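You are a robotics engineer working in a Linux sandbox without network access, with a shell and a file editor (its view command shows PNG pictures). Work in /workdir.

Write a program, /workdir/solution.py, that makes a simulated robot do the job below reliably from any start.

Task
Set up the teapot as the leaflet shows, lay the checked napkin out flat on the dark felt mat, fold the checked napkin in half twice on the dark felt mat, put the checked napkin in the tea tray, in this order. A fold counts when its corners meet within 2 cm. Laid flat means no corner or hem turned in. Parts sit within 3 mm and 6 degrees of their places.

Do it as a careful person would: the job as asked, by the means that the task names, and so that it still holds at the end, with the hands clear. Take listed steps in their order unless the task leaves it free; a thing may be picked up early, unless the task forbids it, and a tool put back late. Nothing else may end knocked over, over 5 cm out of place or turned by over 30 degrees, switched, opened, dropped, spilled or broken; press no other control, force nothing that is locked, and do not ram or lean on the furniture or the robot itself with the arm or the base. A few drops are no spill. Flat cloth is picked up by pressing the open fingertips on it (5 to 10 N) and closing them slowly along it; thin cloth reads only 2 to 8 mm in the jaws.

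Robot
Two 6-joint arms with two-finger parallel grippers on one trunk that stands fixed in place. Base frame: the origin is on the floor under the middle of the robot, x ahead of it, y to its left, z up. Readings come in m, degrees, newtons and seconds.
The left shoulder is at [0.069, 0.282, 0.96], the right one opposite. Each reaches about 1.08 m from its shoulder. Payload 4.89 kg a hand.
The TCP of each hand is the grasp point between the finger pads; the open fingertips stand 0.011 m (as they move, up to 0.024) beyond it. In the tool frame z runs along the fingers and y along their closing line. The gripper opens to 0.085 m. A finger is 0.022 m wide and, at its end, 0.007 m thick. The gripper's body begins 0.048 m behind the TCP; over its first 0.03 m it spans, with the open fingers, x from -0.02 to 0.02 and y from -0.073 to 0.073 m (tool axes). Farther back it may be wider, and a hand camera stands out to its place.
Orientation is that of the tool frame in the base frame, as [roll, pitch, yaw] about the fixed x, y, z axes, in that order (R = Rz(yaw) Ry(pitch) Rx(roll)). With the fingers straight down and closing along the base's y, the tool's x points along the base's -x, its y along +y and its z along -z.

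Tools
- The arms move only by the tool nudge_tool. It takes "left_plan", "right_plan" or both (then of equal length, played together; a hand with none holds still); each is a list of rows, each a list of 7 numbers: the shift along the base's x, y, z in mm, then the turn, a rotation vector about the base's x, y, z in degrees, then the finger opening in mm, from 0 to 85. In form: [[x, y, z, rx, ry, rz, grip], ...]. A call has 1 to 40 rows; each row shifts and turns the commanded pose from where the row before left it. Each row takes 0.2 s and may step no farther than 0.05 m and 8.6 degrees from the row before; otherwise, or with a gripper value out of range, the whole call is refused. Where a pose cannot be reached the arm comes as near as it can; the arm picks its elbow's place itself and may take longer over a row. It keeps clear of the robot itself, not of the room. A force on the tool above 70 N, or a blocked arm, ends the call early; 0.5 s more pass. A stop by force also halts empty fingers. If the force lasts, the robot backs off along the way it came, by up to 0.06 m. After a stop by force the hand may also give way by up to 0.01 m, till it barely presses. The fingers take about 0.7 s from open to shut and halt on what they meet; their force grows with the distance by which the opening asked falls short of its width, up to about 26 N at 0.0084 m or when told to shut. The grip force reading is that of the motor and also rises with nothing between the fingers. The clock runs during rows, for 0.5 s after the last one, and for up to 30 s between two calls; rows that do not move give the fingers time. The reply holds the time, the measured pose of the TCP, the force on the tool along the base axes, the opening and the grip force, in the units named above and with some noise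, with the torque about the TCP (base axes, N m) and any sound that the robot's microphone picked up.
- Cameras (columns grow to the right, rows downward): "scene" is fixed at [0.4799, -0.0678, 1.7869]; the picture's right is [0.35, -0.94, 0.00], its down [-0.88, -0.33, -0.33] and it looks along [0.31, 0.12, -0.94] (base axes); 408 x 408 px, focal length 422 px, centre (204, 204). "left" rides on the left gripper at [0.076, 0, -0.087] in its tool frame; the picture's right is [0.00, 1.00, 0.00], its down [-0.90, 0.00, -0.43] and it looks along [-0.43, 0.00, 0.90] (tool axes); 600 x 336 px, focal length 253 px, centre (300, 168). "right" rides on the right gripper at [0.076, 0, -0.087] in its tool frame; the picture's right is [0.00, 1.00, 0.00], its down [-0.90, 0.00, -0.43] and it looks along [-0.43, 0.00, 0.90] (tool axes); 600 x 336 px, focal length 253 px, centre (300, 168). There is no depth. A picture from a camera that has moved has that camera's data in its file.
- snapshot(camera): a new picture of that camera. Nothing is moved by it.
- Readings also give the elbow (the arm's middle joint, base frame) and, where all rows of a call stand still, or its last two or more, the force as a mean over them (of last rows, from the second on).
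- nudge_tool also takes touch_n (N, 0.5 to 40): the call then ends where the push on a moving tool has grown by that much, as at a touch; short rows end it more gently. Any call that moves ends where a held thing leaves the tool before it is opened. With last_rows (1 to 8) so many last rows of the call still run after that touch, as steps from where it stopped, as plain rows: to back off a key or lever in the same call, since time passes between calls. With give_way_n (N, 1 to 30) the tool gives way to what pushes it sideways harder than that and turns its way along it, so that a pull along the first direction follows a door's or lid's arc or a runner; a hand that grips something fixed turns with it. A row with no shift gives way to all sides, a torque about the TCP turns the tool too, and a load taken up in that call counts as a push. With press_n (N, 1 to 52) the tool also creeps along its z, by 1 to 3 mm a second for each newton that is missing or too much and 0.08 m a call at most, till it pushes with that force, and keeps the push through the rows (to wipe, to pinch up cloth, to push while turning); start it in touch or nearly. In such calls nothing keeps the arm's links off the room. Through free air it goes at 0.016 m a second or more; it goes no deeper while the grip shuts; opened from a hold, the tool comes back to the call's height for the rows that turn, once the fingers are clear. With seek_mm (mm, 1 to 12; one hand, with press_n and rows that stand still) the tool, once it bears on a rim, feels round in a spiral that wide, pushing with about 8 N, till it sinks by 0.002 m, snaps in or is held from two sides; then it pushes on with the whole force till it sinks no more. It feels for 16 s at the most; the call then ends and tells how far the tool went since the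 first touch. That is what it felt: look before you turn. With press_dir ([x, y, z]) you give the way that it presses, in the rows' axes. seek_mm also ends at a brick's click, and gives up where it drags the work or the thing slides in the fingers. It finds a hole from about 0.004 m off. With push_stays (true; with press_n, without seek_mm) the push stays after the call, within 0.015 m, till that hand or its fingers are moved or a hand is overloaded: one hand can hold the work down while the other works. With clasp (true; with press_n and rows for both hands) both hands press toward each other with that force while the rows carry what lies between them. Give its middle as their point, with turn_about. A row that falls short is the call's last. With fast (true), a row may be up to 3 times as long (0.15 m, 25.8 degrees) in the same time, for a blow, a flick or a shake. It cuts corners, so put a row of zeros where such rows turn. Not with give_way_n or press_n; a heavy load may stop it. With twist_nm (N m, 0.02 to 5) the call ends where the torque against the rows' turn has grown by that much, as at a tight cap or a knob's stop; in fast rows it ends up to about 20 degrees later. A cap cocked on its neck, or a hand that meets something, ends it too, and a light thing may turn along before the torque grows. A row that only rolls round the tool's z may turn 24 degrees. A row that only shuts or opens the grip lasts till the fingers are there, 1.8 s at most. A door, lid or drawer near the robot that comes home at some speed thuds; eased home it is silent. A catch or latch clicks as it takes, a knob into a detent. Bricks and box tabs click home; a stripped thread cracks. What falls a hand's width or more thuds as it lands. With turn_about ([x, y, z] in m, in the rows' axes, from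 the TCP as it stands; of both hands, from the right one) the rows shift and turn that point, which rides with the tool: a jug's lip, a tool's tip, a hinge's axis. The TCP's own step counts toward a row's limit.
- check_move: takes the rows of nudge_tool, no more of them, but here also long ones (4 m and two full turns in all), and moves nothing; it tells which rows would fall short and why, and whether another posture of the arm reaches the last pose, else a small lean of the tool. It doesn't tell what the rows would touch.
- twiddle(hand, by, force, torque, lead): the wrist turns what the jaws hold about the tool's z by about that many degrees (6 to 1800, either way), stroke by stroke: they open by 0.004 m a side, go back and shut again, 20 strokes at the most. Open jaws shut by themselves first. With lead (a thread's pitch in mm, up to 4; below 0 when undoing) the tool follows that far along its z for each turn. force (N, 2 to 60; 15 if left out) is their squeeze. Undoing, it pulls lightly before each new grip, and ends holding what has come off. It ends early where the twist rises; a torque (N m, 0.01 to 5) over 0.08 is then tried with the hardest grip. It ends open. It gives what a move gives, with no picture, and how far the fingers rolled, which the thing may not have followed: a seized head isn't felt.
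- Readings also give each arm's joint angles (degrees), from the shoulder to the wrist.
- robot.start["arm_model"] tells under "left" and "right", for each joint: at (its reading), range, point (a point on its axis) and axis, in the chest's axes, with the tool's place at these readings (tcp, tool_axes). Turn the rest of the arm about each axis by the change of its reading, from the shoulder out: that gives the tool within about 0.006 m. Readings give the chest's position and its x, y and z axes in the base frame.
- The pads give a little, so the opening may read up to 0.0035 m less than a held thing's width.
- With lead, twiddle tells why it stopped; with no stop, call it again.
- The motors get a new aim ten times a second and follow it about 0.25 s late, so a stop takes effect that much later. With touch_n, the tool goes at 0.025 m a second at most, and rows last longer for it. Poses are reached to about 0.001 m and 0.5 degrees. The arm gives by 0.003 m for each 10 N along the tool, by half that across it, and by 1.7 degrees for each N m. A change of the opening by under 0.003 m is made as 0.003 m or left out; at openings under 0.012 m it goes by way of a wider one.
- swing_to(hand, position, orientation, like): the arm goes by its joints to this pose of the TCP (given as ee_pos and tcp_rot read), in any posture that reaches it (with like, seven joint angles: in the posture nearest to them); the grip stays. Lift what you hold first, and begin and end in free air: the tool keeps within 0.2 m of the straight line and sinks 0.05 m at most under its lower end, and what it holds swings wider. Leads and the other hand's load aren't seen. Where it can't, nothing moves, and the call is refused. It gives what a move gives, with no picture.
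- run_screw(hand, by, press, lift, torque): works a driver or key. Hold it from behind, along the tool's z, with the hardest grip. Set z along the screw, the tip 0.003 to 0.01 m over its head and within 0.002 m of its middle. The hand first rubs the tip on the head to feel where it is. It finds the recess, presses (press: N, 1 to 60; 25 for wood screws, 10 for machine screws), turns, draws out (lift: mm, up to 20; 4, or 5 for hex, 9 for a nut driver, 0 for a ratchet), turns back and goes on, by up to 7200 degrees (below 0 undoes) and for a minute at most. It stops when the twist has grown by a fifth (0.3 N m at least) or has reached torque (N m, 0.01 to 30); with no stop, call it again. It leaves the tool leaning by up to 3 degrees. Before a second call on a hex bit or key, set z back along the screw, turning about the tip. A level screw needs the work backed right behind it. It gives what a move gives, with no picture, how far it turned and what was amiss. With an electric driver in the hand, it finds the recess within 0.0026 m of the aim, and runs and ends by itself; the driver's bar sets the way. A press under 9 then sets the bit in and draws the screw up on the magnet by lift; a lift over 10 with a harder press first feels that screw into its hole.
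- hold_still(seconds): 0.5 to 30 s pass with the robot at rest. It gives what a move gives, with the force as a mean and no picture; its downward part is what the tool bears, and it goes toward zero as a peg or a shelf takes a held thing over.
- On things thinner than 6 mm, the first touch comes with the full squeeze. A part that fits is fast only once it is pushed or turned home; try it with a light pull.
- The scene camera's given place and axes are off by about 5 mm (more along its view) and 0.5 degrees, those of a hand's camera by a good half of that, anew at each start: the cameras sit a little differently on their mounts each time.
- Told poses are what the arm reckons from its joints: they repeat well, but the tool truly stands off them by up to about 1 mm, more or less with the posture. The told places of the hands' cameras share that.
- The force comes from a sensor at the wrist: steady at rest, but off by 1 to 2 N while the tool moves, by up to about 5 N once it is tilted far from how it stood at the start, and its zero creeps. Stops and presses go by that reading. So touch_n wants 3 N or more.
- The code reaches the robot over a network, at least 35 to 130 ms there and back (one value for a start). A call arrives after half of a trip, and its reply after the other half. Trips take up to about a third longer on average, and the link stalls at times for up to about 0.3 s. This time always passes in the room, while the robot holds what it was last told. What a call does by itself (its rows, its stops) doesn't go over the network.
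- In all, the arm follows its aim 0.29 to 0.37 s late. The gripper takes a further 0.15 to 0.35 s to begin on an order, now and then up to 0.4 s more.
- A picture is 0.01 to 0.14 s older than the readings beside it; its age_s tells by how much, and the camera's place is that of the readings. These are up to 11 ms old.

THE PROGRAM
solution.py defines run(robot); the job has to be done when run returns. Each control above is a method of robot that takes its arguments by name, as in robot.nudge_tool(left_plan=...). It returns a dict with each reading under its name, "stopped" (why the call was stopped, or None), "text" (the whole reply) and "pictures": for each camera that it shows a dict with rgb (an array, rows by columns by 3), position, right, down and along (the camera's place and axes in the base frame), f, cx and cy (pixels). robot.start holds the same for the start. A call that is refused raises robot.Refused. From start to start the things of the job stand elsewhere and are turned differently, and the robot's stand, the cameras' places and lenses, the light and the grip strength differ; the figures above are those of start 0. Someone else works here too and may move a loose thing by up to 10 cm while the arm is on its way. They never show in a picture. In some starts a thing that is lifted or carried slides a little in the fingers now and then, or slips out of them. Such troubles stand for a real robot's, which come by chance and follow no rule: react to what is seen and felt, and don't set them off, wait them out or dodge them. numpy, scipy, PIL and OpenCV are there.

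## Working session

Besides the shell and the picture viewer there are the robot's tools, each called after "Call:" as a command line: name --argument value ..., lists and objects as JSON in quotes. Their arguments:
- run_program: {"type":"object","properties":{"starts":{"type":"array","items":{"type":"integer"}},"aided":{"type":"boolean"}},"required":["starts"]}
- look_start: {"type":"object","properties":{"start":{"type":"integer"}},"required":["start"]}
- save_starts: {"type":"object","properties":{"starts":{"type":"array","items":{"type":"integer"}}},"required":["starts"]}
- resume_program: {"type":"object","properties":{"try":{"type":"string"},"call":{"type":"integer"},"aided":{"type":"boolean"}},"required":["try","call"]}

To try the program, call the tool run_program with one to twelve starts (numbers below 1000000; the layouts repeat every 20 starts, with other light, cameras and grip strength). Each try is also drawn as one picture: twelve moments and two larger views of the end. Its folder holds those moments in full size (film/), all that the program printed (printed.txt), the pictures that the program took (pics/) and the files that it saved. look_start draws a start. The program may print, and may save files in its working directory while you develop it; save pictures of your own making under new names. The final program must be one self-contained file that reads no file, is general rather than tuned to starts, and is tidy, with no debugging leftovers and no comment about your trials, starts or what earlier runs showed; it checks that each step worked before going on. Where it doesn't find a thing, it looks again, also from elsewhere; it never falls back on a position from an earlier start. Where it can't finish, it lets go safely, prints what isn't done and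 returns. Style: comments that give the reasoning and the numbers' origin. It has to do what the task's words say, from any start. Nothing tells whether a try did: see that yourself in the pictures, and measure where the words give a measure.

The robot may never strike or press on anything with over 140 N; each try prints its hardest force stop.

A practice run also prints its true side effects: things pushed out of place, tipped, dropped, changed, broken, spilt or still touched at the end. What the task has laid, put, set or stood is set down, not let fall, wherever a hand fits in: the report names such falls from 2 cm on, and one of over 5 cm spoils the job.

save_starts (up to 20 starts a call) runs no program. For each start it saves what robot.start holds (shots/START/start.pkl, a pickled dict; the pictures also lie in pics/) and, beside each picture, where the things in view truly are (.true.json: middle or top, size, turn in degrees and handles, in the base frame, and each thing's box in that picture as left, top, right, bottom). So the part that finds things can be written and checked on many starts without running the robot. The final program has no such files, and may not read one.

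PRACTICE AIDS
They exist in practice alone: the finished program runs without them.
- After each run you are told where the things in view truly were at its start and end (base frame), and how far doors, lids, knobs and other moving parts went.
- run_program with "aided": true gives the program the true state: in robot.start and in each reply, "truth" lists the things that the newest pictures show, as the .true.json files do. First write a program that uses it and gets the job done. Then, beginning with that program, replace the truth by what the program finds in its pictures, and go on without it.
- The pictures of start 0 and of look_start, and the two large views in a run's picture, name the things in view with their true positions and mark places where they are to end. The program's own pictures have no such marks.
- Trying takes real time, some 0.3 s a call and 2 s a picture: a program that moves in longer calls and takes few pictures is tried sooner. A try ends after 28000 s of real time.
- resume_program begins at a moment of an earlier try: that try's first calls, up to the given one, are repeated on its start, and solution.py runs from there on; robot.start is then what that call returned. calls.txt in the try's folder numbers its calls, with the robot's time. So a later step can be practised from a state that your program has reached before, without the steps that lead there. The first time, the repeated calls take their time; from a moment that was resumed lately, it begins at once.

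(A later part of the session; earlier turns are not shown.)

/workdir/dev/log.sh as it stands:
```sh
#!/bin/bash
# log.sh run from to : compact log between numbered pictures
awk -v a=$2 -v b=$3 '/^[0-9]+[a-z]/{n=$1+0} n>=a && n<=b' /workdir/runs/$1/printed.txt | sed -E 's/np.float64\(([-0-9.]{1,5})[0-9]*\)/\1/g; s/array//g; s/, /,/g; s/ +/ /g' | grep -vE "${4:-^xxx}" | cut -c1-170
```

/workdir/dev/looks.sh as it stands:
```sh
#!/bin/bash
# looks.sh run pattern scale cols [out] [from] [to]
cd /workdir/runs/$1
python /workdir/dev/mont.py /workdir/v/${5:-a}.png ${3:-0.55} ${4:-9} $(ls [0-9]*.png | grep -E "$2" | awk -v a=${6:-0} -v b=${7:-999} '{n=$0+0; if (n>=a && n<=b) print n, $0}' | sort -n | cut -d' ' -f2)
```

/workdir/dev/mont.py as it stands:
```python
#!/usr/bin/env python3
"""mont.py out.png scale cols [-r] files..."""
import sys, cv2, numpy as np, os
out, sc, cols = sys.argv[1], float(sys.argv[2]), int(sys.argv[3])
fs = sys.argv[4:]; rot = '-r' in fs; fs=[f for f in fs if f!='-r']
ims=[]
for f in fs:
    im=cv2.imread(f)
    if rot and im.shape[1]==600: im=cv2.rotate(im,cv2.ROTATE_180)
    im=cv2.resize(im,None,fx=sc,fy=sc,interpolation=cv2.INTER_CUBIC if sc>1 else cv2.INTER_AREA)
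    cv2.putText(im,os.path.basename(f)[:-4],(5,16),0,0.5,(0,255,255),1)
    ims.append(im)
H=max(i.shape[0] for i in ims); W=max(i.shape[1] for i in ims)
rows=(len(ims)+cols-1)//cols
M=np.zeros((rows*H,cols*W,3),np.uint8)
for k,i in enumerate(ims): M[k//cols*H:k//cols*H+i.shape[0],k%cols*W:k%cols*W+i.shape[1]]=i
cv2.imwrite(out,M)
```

View /workdir/v/a.png

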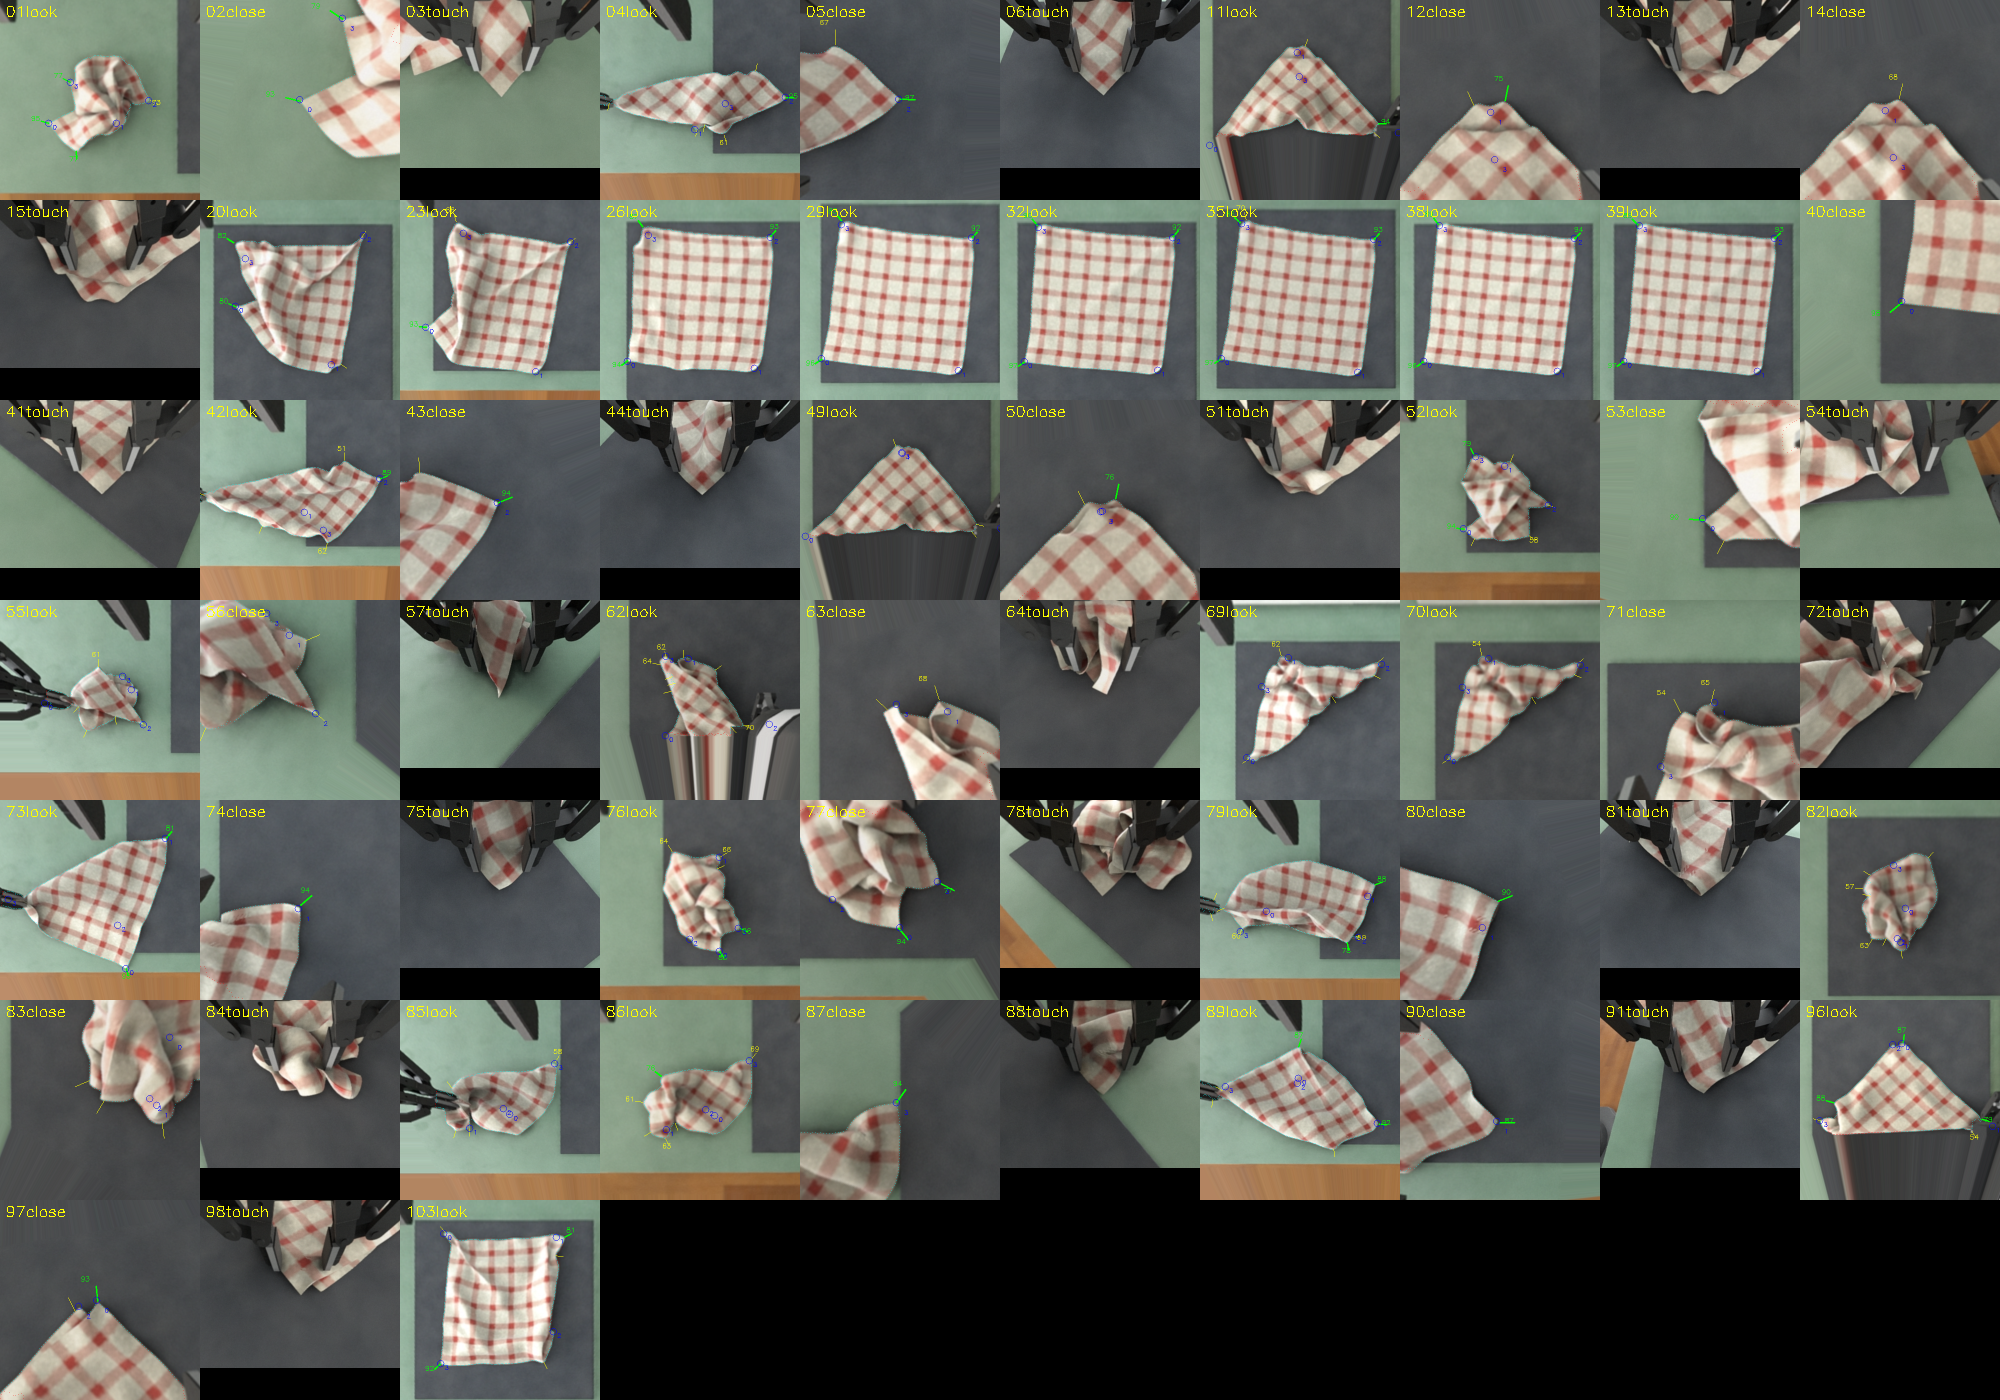

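```bash
cd /workdir/dev; ./looks.sh 065_start5 "look" 0.45 11 a; ./looks.sh 065_start10 "look|nip" 0.45 11 b; python - <<'EOF'
import cv2, numpy as np
a,b=[cv2.imread(f"/workdir/v/{n}.png") for n in "ab"]
cv2.imwrite("/workdir/v/a.png", np.vstack([a,255+0*a[:6],b]))
EOF
./log.sh 065_start5 1 60 "touch|drag|smooth|close|hang" | sed -E 's/ (open|top) [0-9.]+//g; s/ near .*//' | cut -c1-120; echo; ./log.sh 065_start10 1 75 "touch|smooth|close|hang" | sed -E 's/ (open|top) [0-9.]+//g; s/ tips .*//' | cut -c1-130
```

```text
01look t 293.1 K [[717,389,766],[751,278,743],[798,203,741],[827,344,742]]
shut [('left',1.9,30.3)]
04look t 327.5 K [[828,26,748],[788,214,743],[734,366,740],[706,148,744]]
shut [('right',1.6,24.5)]
11look t 367.1 K [[677,-211,754],[852,-10,746],[674,150,744],[788,-58,744]]
shut [('left',0.0,15.8)]
shut [('left',1.9,29.6)]
20look t 430.8 K [[963,-156,744],[977,94,752],[742,137,744],[738,-122,761]]
flat? 0.797 0.24 0.022 True [0.96,0.0,0.0,0.91] 0
23look t 450.8 K [[910,-170,744],[943,99,745],[671,134,744],[650,-131,764]]
flat? 0.962 0.269 0.009 False [0.95,0.0,0.96,0.94] 0
26look t 474.7 K [[940,-175,744],[969,98,745],[695,125,744],[680,-139,764]]
flat? 0.972 0.268 0.005 True [0.96,0.0,0.97,0.95] 0
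29look t 493.9 K [[909,-179,744],[945,92,745],[673,128,744],[651,-137,764]]
flat? 0.972 0.259 0.005 False [0.95,0.0,0.96,0.93] 0
32look t 518.2 K [[961,-185,744],[990,88,745],[715,115,744],[701,-147,764]]
flat? 0.971 0.256 0.006 True [0.96,0.0,0.96,0.95] 0
35look t 538.4 K [[902,-191,744],[942,79,745],[668,119,744],[642,-144,763]]
flat? 0.971 0.264 0.004 False [0.96,0.0,0.96,0.95] 0
38look t 562.7 K [[945,-198,744],[976,76,745],[700,104,744],[685,-156,763]]
39look t 572.9 K [[945,-198,744],[976,76,745],[700,104,744],[685,-156,763]]
shut [('left',1.6,29.3)]
REACH left [0.009,-0.00,0.005]
42look t 614.5 K [[744,145,744],[758,312,741],[752,151,741],[749,33,764]]
shut [('right',0.0,24.4)]
shut [('right',1.9,29.6)]
51look t 672.1 K [[844,-51,752],[702,111,744],[836,-55,744],[669,-184,766]]
shut [('left',1.9,9.7)]
58look t 720.5 K [[971,82,764],[733,47,744],[812,-146,751],[961,-142,772]]
flat? 0.683 0.213 0.027 True [0.83,0.84,0.0,0.0] 0

01look t 273.9 K [[786,351,741],[784,232,743],[807,132,745],[854,306,741]] near 103.0 all 220.0
shut [('left',2.5,27.4)]
04look t 308.6 K [[742,362,772],[695,193,741],[763,-11,744],[720,115,744]] near 178.0 all 375.0
shut [('right',2.0,34.4)]
11look t 346.0 K [[654,137,757],[833,-25,744],[675,-212,766],[857,-30,752]] near 246.0 all 350.0
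shut [('left',0.0,28.0)]
shut [('left',2.0,34.8)]
20look t 408.9 K [[745,143,750],[718,-114,756],[973,-147,755],[984,84,751]] near 257.0 all 369.0
flat? 0.792 0.232 0.041 True [0.95,0.75,0.74,0.0] 0
21drag t 420.1 K [[682,139,743],[663,-126,758],[925,-164,749],[952,105,750]]
23look t 428.1 K [[681,134,754],[658,-131,759],[924,-164,749],[951,104,750]] near 269.0 all 385.0
flat? 0.966 0.271 0.01 True [0.96,0.0,0.96,0.94] 0
24drag t 440.5 K [[696,134,755],[673,-131,759],[940,-169,743],[966,104,750]]
26look t 449.9 K [[696,134,755],[673,-131,759],[939,-168,747],[965,104,750]] near 271.0 all 388.0
flat? 0.971 0.27 0.01 True [0.97,0.0,0.96,0.94] 0
27drag t 459.7 K [[683,138,743],[656,-132,756],[924,-169,747],[955,101,750]]
29look t 467.7 K [[683,135,751],[658,-130,759],[924,-169,747],[954,101,750]] near 272.0 all 388.0
flat? 0.974 0.269 0.008 True [0.97,0.0,0.96,0.93] 0
30drag t 480.9 K [[696,131,754],[673,-133,758],[940,-173,743],[966,100,750]]
32look t 492.1 K [[696,131,754],[673,-133,758],[939,-172,747],[966,100,750]] near 272.0 all 388.0
flat? 0.975 0.27 0.008 True [0.96,0.0,0.96,0.95] 0
33drag t 503.0 K [[681,136,743],[651,-134,757],[918,-176,747],[952,95,750]]
35look t 510.9 K [[681,133,752],[653,-132,759],[918,-176,747],[952,95,750]] near 273.0 all 389.0
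flat? 0.976 0.27 0.008 False [0.96,0.0,0.96,0.94] 0
36drag t 523.4 K [[693,127,753],[670,-138,759],[937,-179,743],[964,94,750]]
38look t 533.3 K [[693,126,753],[671,-138,759],[936,-178,746],[964,94,750]] near 273.0 all 389.0
39look t 541.7 K [[693,126,753],[671,-138,759],[936,-178,746],[964,94,750]] near 273.0 all 389.0
shut [('left',2.0,28.5)]
42look t 579.3 K [[742,350,773],[712,168,752],[748,-8,744],[801,147,744]] near 186.0 all 359.0
shut [('right',2.5,26.9)]
49look t 615.4 K [[659,139,760],[855,-27,744],[677,-214,759],[770,-54,744]] near 223.0 all 353.0
shut [('left',0.8,0.1)]
shut [('left',2.5,14.7)]
58look t 685.5 K [[743,143,744],[972,83,762],[979,-141,746],[716,-129,759]] near 264.0 all 369.0
flat? 0.8 0.22 0.03 True [0.97,0.94,0.56,0.0] 0
59drag t 696.5 K [[689,147,743],[952,107,744],[931,-161,746],[657,-131,747]]
61look t 704.5 K [[688,146,744],[952,107,744],[931,-161,745],[660,-127,759]] near 273.0 all 392.0
flat? 0.967 0.268 0.005 True [0.97,0.91,0.84,0.93] 0
62drag t 717.2 K [[720,148,744],[992,107,744],[954,-167,744],[684,-123,759]]
64look t 727.5 K [[720,148,744],[989,106,744],[954,-166,744],[684,-123,759]] near 274.0 all 392.0
flat? 0.978 0.273 0.005 True [0.97,0.91,0.9,0.93] 0
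shut [('left',2.0,6.8),('right',2.0,12.0)]
67drape t 758.4 K [[770,164,772],[797,186,786],[1004,7,777],[984,-4,771]]
68look t 776.4 K [[749,112,767],[746,122,763],[963,-43,746],[959,-36,744]] near 11.0 all 273.0
folded? [0.1401 0.2839] 0.492 50.867 [ 0.8114 -0.0037 0.746 ]
69drag t 786.0 K [[745,103,767],[742,115,764],[954,-44,745],[956,-38,744]]
edge right [-5.9107 -4.786 -3.9043]
edge left [5.702 7.1026 8.8789]
shut [('right',1.5,34.3),('left',2.5,33.4)]
74f2no t 808.9 K [[759,91,767],[756,103,763],[941,-36,745],[945,-30,744]]
```

View /workdir/v/a.png

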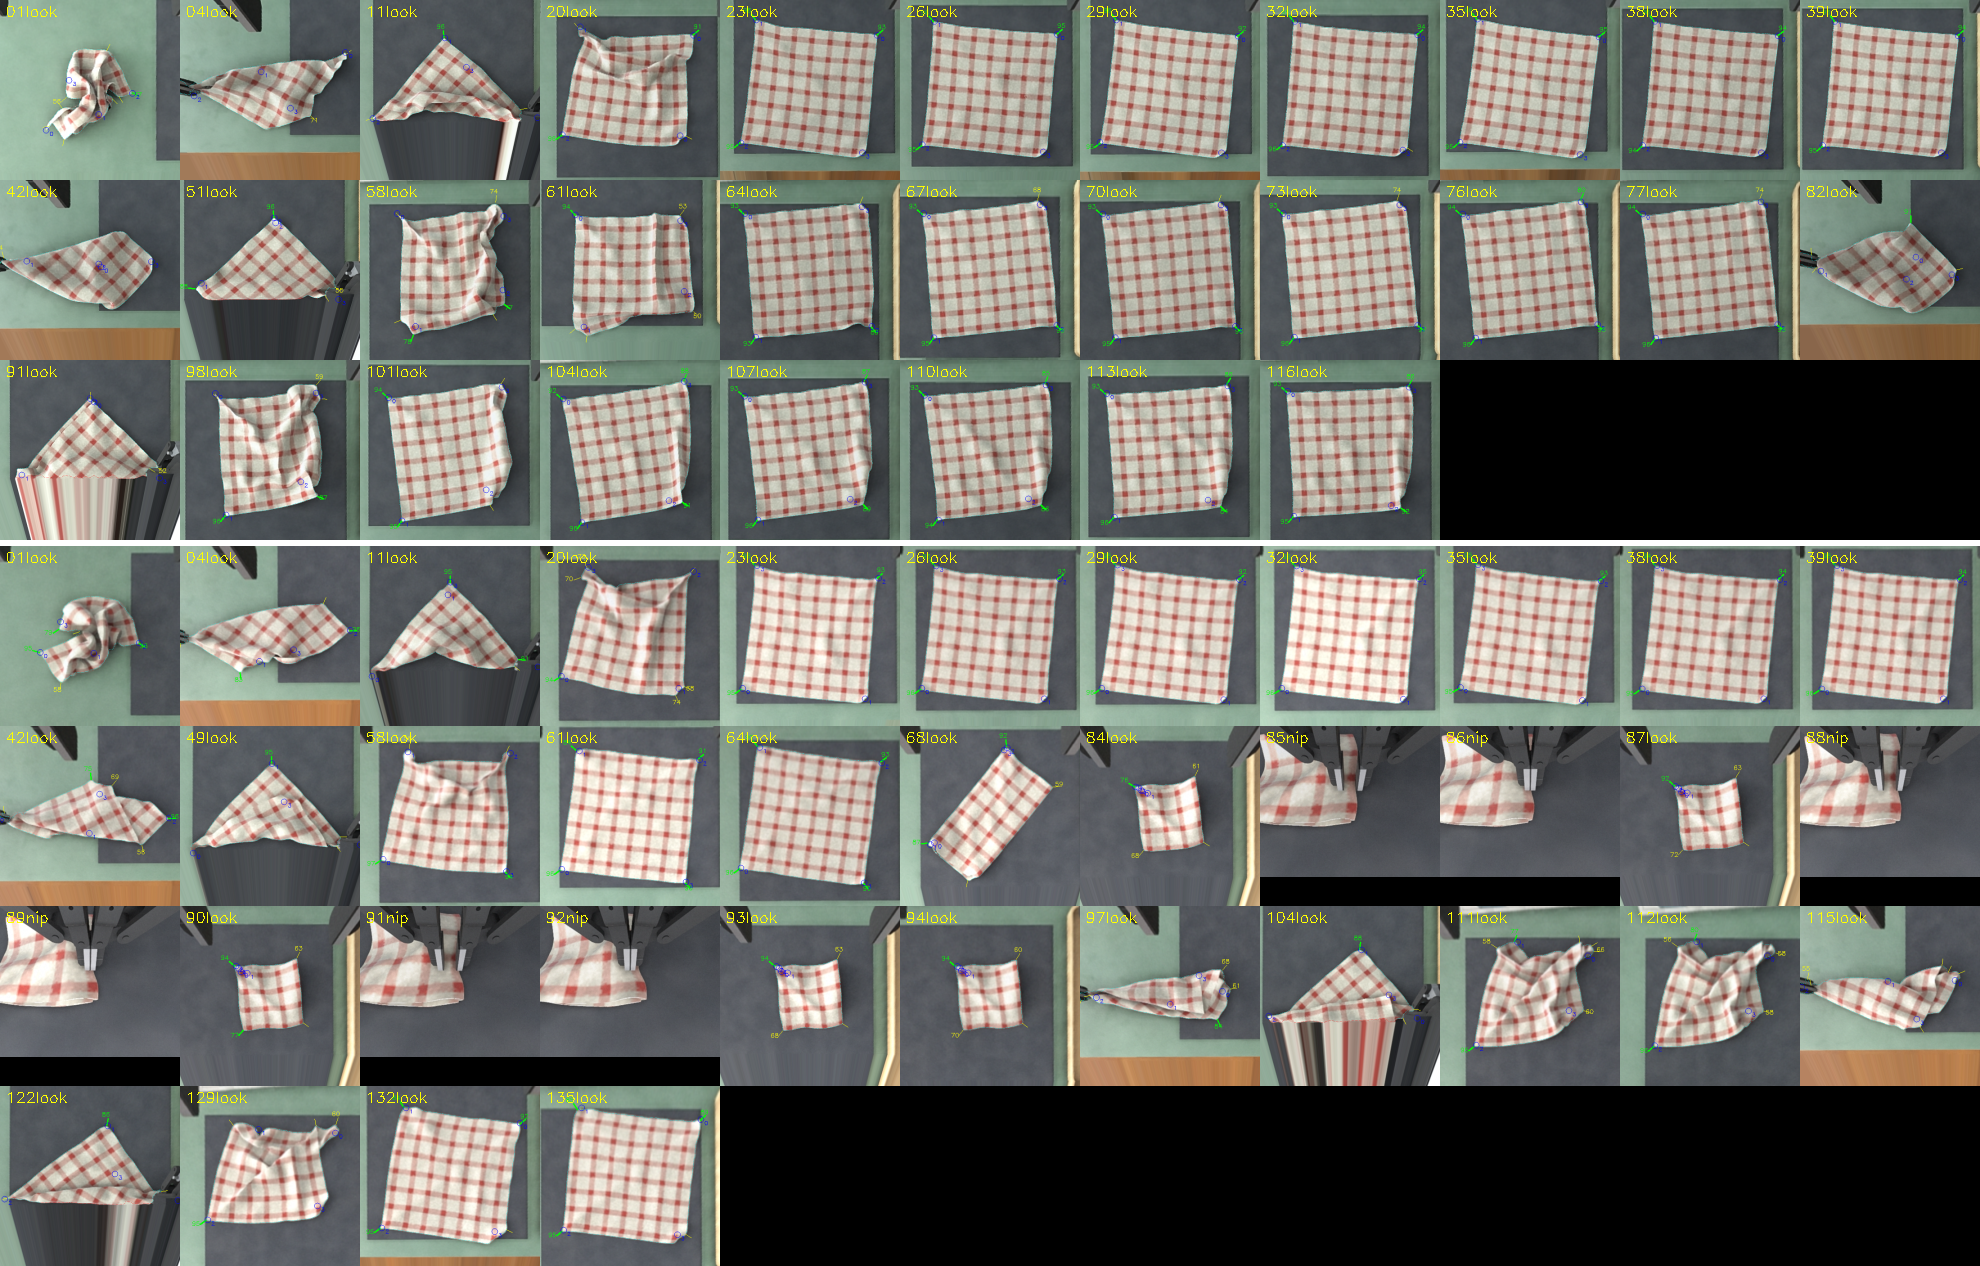

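```bash
cd /workdir/dev; ./looks.sh 065_start11 "look" 0.45 11 a; ./looks.sh 065_start14 "look" 0.45 11 b;  ./looks.sh 065_start15 "look" 0.45 11 c; python - <<'EOF'
import cv2, numpy as np
a,b,c=[cv2.imread(f"/workdir/v/{n}.png") for n in "abc"]
cv2.imwrite("/workdir/v/a.png", np.vstack([a,255+0*a[:6],b,255+0*a[:6],c]))
EOF
for s in 11 14 15 2 4 13; do echo == $s; ./log.sh 065_start$s 1 27 "touch|drag|smooth|close|hang" | sed -E 's/ (open|top) [0-9.]+//g; s/ near .*//' | cut -c1-120; done
```

```text
== 11
01look t 311.5 K [[741,373,741],[780,262,743],[853,218,770],[821,366,741]]
shut [('left',2.4,26.0)]
04look t 346.3 K [[742,371,769],[728,186,743],[759,4,744],[718,156,756]]
shut [('right',2.0,29.8)]
11look t 384.3 K [[659,143,769],[851,-21,744],[677,-212,771],[798,-4,744]]
shut [('left',0.0,0.3)]
shut [('left',3.6,30.0)]
20look t 450.9 K [[795,70,744],[717,-108,758],[975,-147,764],[963,58,744]]
flat? 0.692 0.213 0.021 True [0.79,0.94,0.65,0.0] 0
23look t 471.0 K [[746,75,744],[658,-117,759],[928,-154,750],[952,96,745]]
flat? 0.848 0.213 0.008 True [0.0,0.85,0.0,0.87] 0
26look t 494.1 K [[793,63,744],[706,-112,759],[972,-168,748],[1011,91,743]]
flat? 0.866 0.215 0.005 False [0.0,0.95,0.0,0.93] 0
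== 14
01look t 257.4 K [[798,345,741],[814,223,741],[883,107,741],[896,313,741]]
shut [('left',2.4,4.1)]
04look t 298.4 K [[740,377,762],[692,179,743],[804,7,749],[726,113,741]]
shut [('right',2.0,21.8)]
11look t 336.0 K [[656,103,744],[785,-102,744],[678,-265,749],[859,-75,750]]
shut [('left',0.0,17.7)]
shut [('left',2.0,21.9)]
20look t 398.0 K [[740,59,746],[771,-182,770],[977,-204,748],[970,52,747]]
flat? 0.728 0.2 0.016 True [0.85,0.0,0.52,0.0] 0
23look t 418.4 K [[649,51,748],[658,-188,767],[907,-229,744],[916,42,756]]
flat? 0.919 0.244 0.012 False [0.85,0.0,0.93,0.96] 0
26look t 441.1 K [[718,46,750],[735,-196,765],[985,-232,744],[987,41,754]]
flat? 0.97 0.244 0.009 True [0.95,0.0,0.95,0.95] 0
== 15
01look t 349.4 K [[843,445,741],[804,326,743],[809,240,741],[897,381,741]]
shut [('left',2.5,11.6)]
04look t 389.8 K [[744,371,755],[736,181,744],[740,9,744],[740,151,744]]
shut [('right',2.0,28.3)]
11look t 427.9 K [[667,191,759],[829,33,744],[675,-164,765],[849,30,765]]
shut [('left',2.0,27.7)]
18look t 478.9 K [[825,112,744],[730,-17,754],[972,-15,750],[899,144,780]]
flat? 0.583 0.165 0.041 True [0.0,0.72,0.8,0.95] 0
21look t 501.3 K [[727,164,744],[664,1,755],[926,28,744],[803,168,780]]
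flat? 0.604 0.188 0.021 False [0.72,0.93,0.7,0.94] 0
24look t 526.6 K [[816,129,744],[740,-18,755],[1000,-81,756],[924,95,772]]
flat? 0.682 0.184 0.013 False [0.0,0.0,0.0,0.93] 0
27look t 549.7 K [[739,179,744],[681,-15,755],[943,-17,749],[925,170,744]]
flat? 0.768 0.215 0.007 False [0.54,0.89,0.9,0.94] 0
== 2
01look t 299.6 K [[853,394,741],[839,276,743],[888,160,741],[915,322,741]]
shut [('left',2.4,21.7)]
04look t 334.1 K [[742,371,769],[723,196,740],[696,9,744],[739,166,741]]
shut [('right',2.0,21.0)]
11look t 372.8 K [[668,146,768],[840,-6,744],[675,-214,766],[862,-23,748]]
shut [('left',0.0,15.6)]
shut [('left',2.0,17.5)]
20look t 434.6 K [[744,138,747],[706,-131,748],[973,-150,759],[984,87,749]]
flat? 0.805 0.236 0.034 True [0.93,0.97,0.57,0.0] 0
23look t 453.9 K [[673,146,747],[644,-129,748],[920,-157,750],[943,113,754]]
flat? 0.972 0.276 0.01 False [0.96,0.97,0.94,0.93] 0
26look t 475.7 K [[684,145,747],[654,-129,748],[931,-159,748],[957,113,749]]
flat? 0.974 0.277 0.009 True [0.96,0.97,0.95,0.92] 0
== 4
01look t 321.2 K [[764,285,743],[777,164,743],[816,112,743],[869,241,741]]
shut [('left',2.0,26.2)]
04look t 354.5 K [[741,374,762],[736,226,740],[760,7,752],[744,200,742]]
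shut [('right',2.0,30.0)]
11look t 393.8 K [[647,44,751],[857,-121,744],[676,-313,765],[855,-126,753]]
shut [('left',1.6,30.1)]
18look t 438.0 K [[771,-25,744],[707,-233,753],[972,-255,760],[960,-12,762]]
flat? 0.748 0.215 0.018 True [0.0,0.96,0.87,0.0] 0
21look t 458.0 K [[701,14,744],[673,-232,753],[943,-239,754],[926,15,752]]
flat? 0.837 0.247 0.021 True [0.0,0.97,0.93,0.0] 0
24look t 482.9 K [[718,24,746],[716,-245,753],[991,-248,749],[983,22,752]]
flat? 0.961 0.27 0.011 True [0.95,0.96,0.94,0.92] 0
27look t 501.9 K [[689,27,744],[691,-247,753],[966,-247,750],[960,20,752]]
flat? 0.971 0.272 0.009 True [0.94,0.96,0.96,0.93] 0
== 13
01look t 285.9 K [[785,392,741],[798,270,743],[857,138,745],[923,351,741]]
shut [('left',2.3,33.4)]
04look t 321.1 K [[742,365,769],[650,160,749],[815,52,748],[725,141,744]]
shut [('right',2.0,38.7)]
11look t 355.9 K [[661,127,765],[777,-59,744],[678,-196,770],[860,-24,744]]
shut [('left',0.0,31.3)]
shut [('left',2.3,6.5)]
20look t 420.5 K [[781,78,752],[786,-148,755],[962,-143,770],[967,95,763]]
flat? 0.631 0.199 0.019 True [0.0,0.0,0.55,0.0] 0
23look t 442.0 K [[652,87,748],[686,-183,754],[954,-145,744],[909,120,744]]
flat? 0.93 0.264 0.017 True [0.97,0.96,0.93,0.9] 0
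26look t 465.9 K [[685,95,749],[716,-173,754],[985,-147,744],[959,127,744]]
flat? 0.969 0.273 0.005 True [0.95,0.95,0.95,0.92] 0
```

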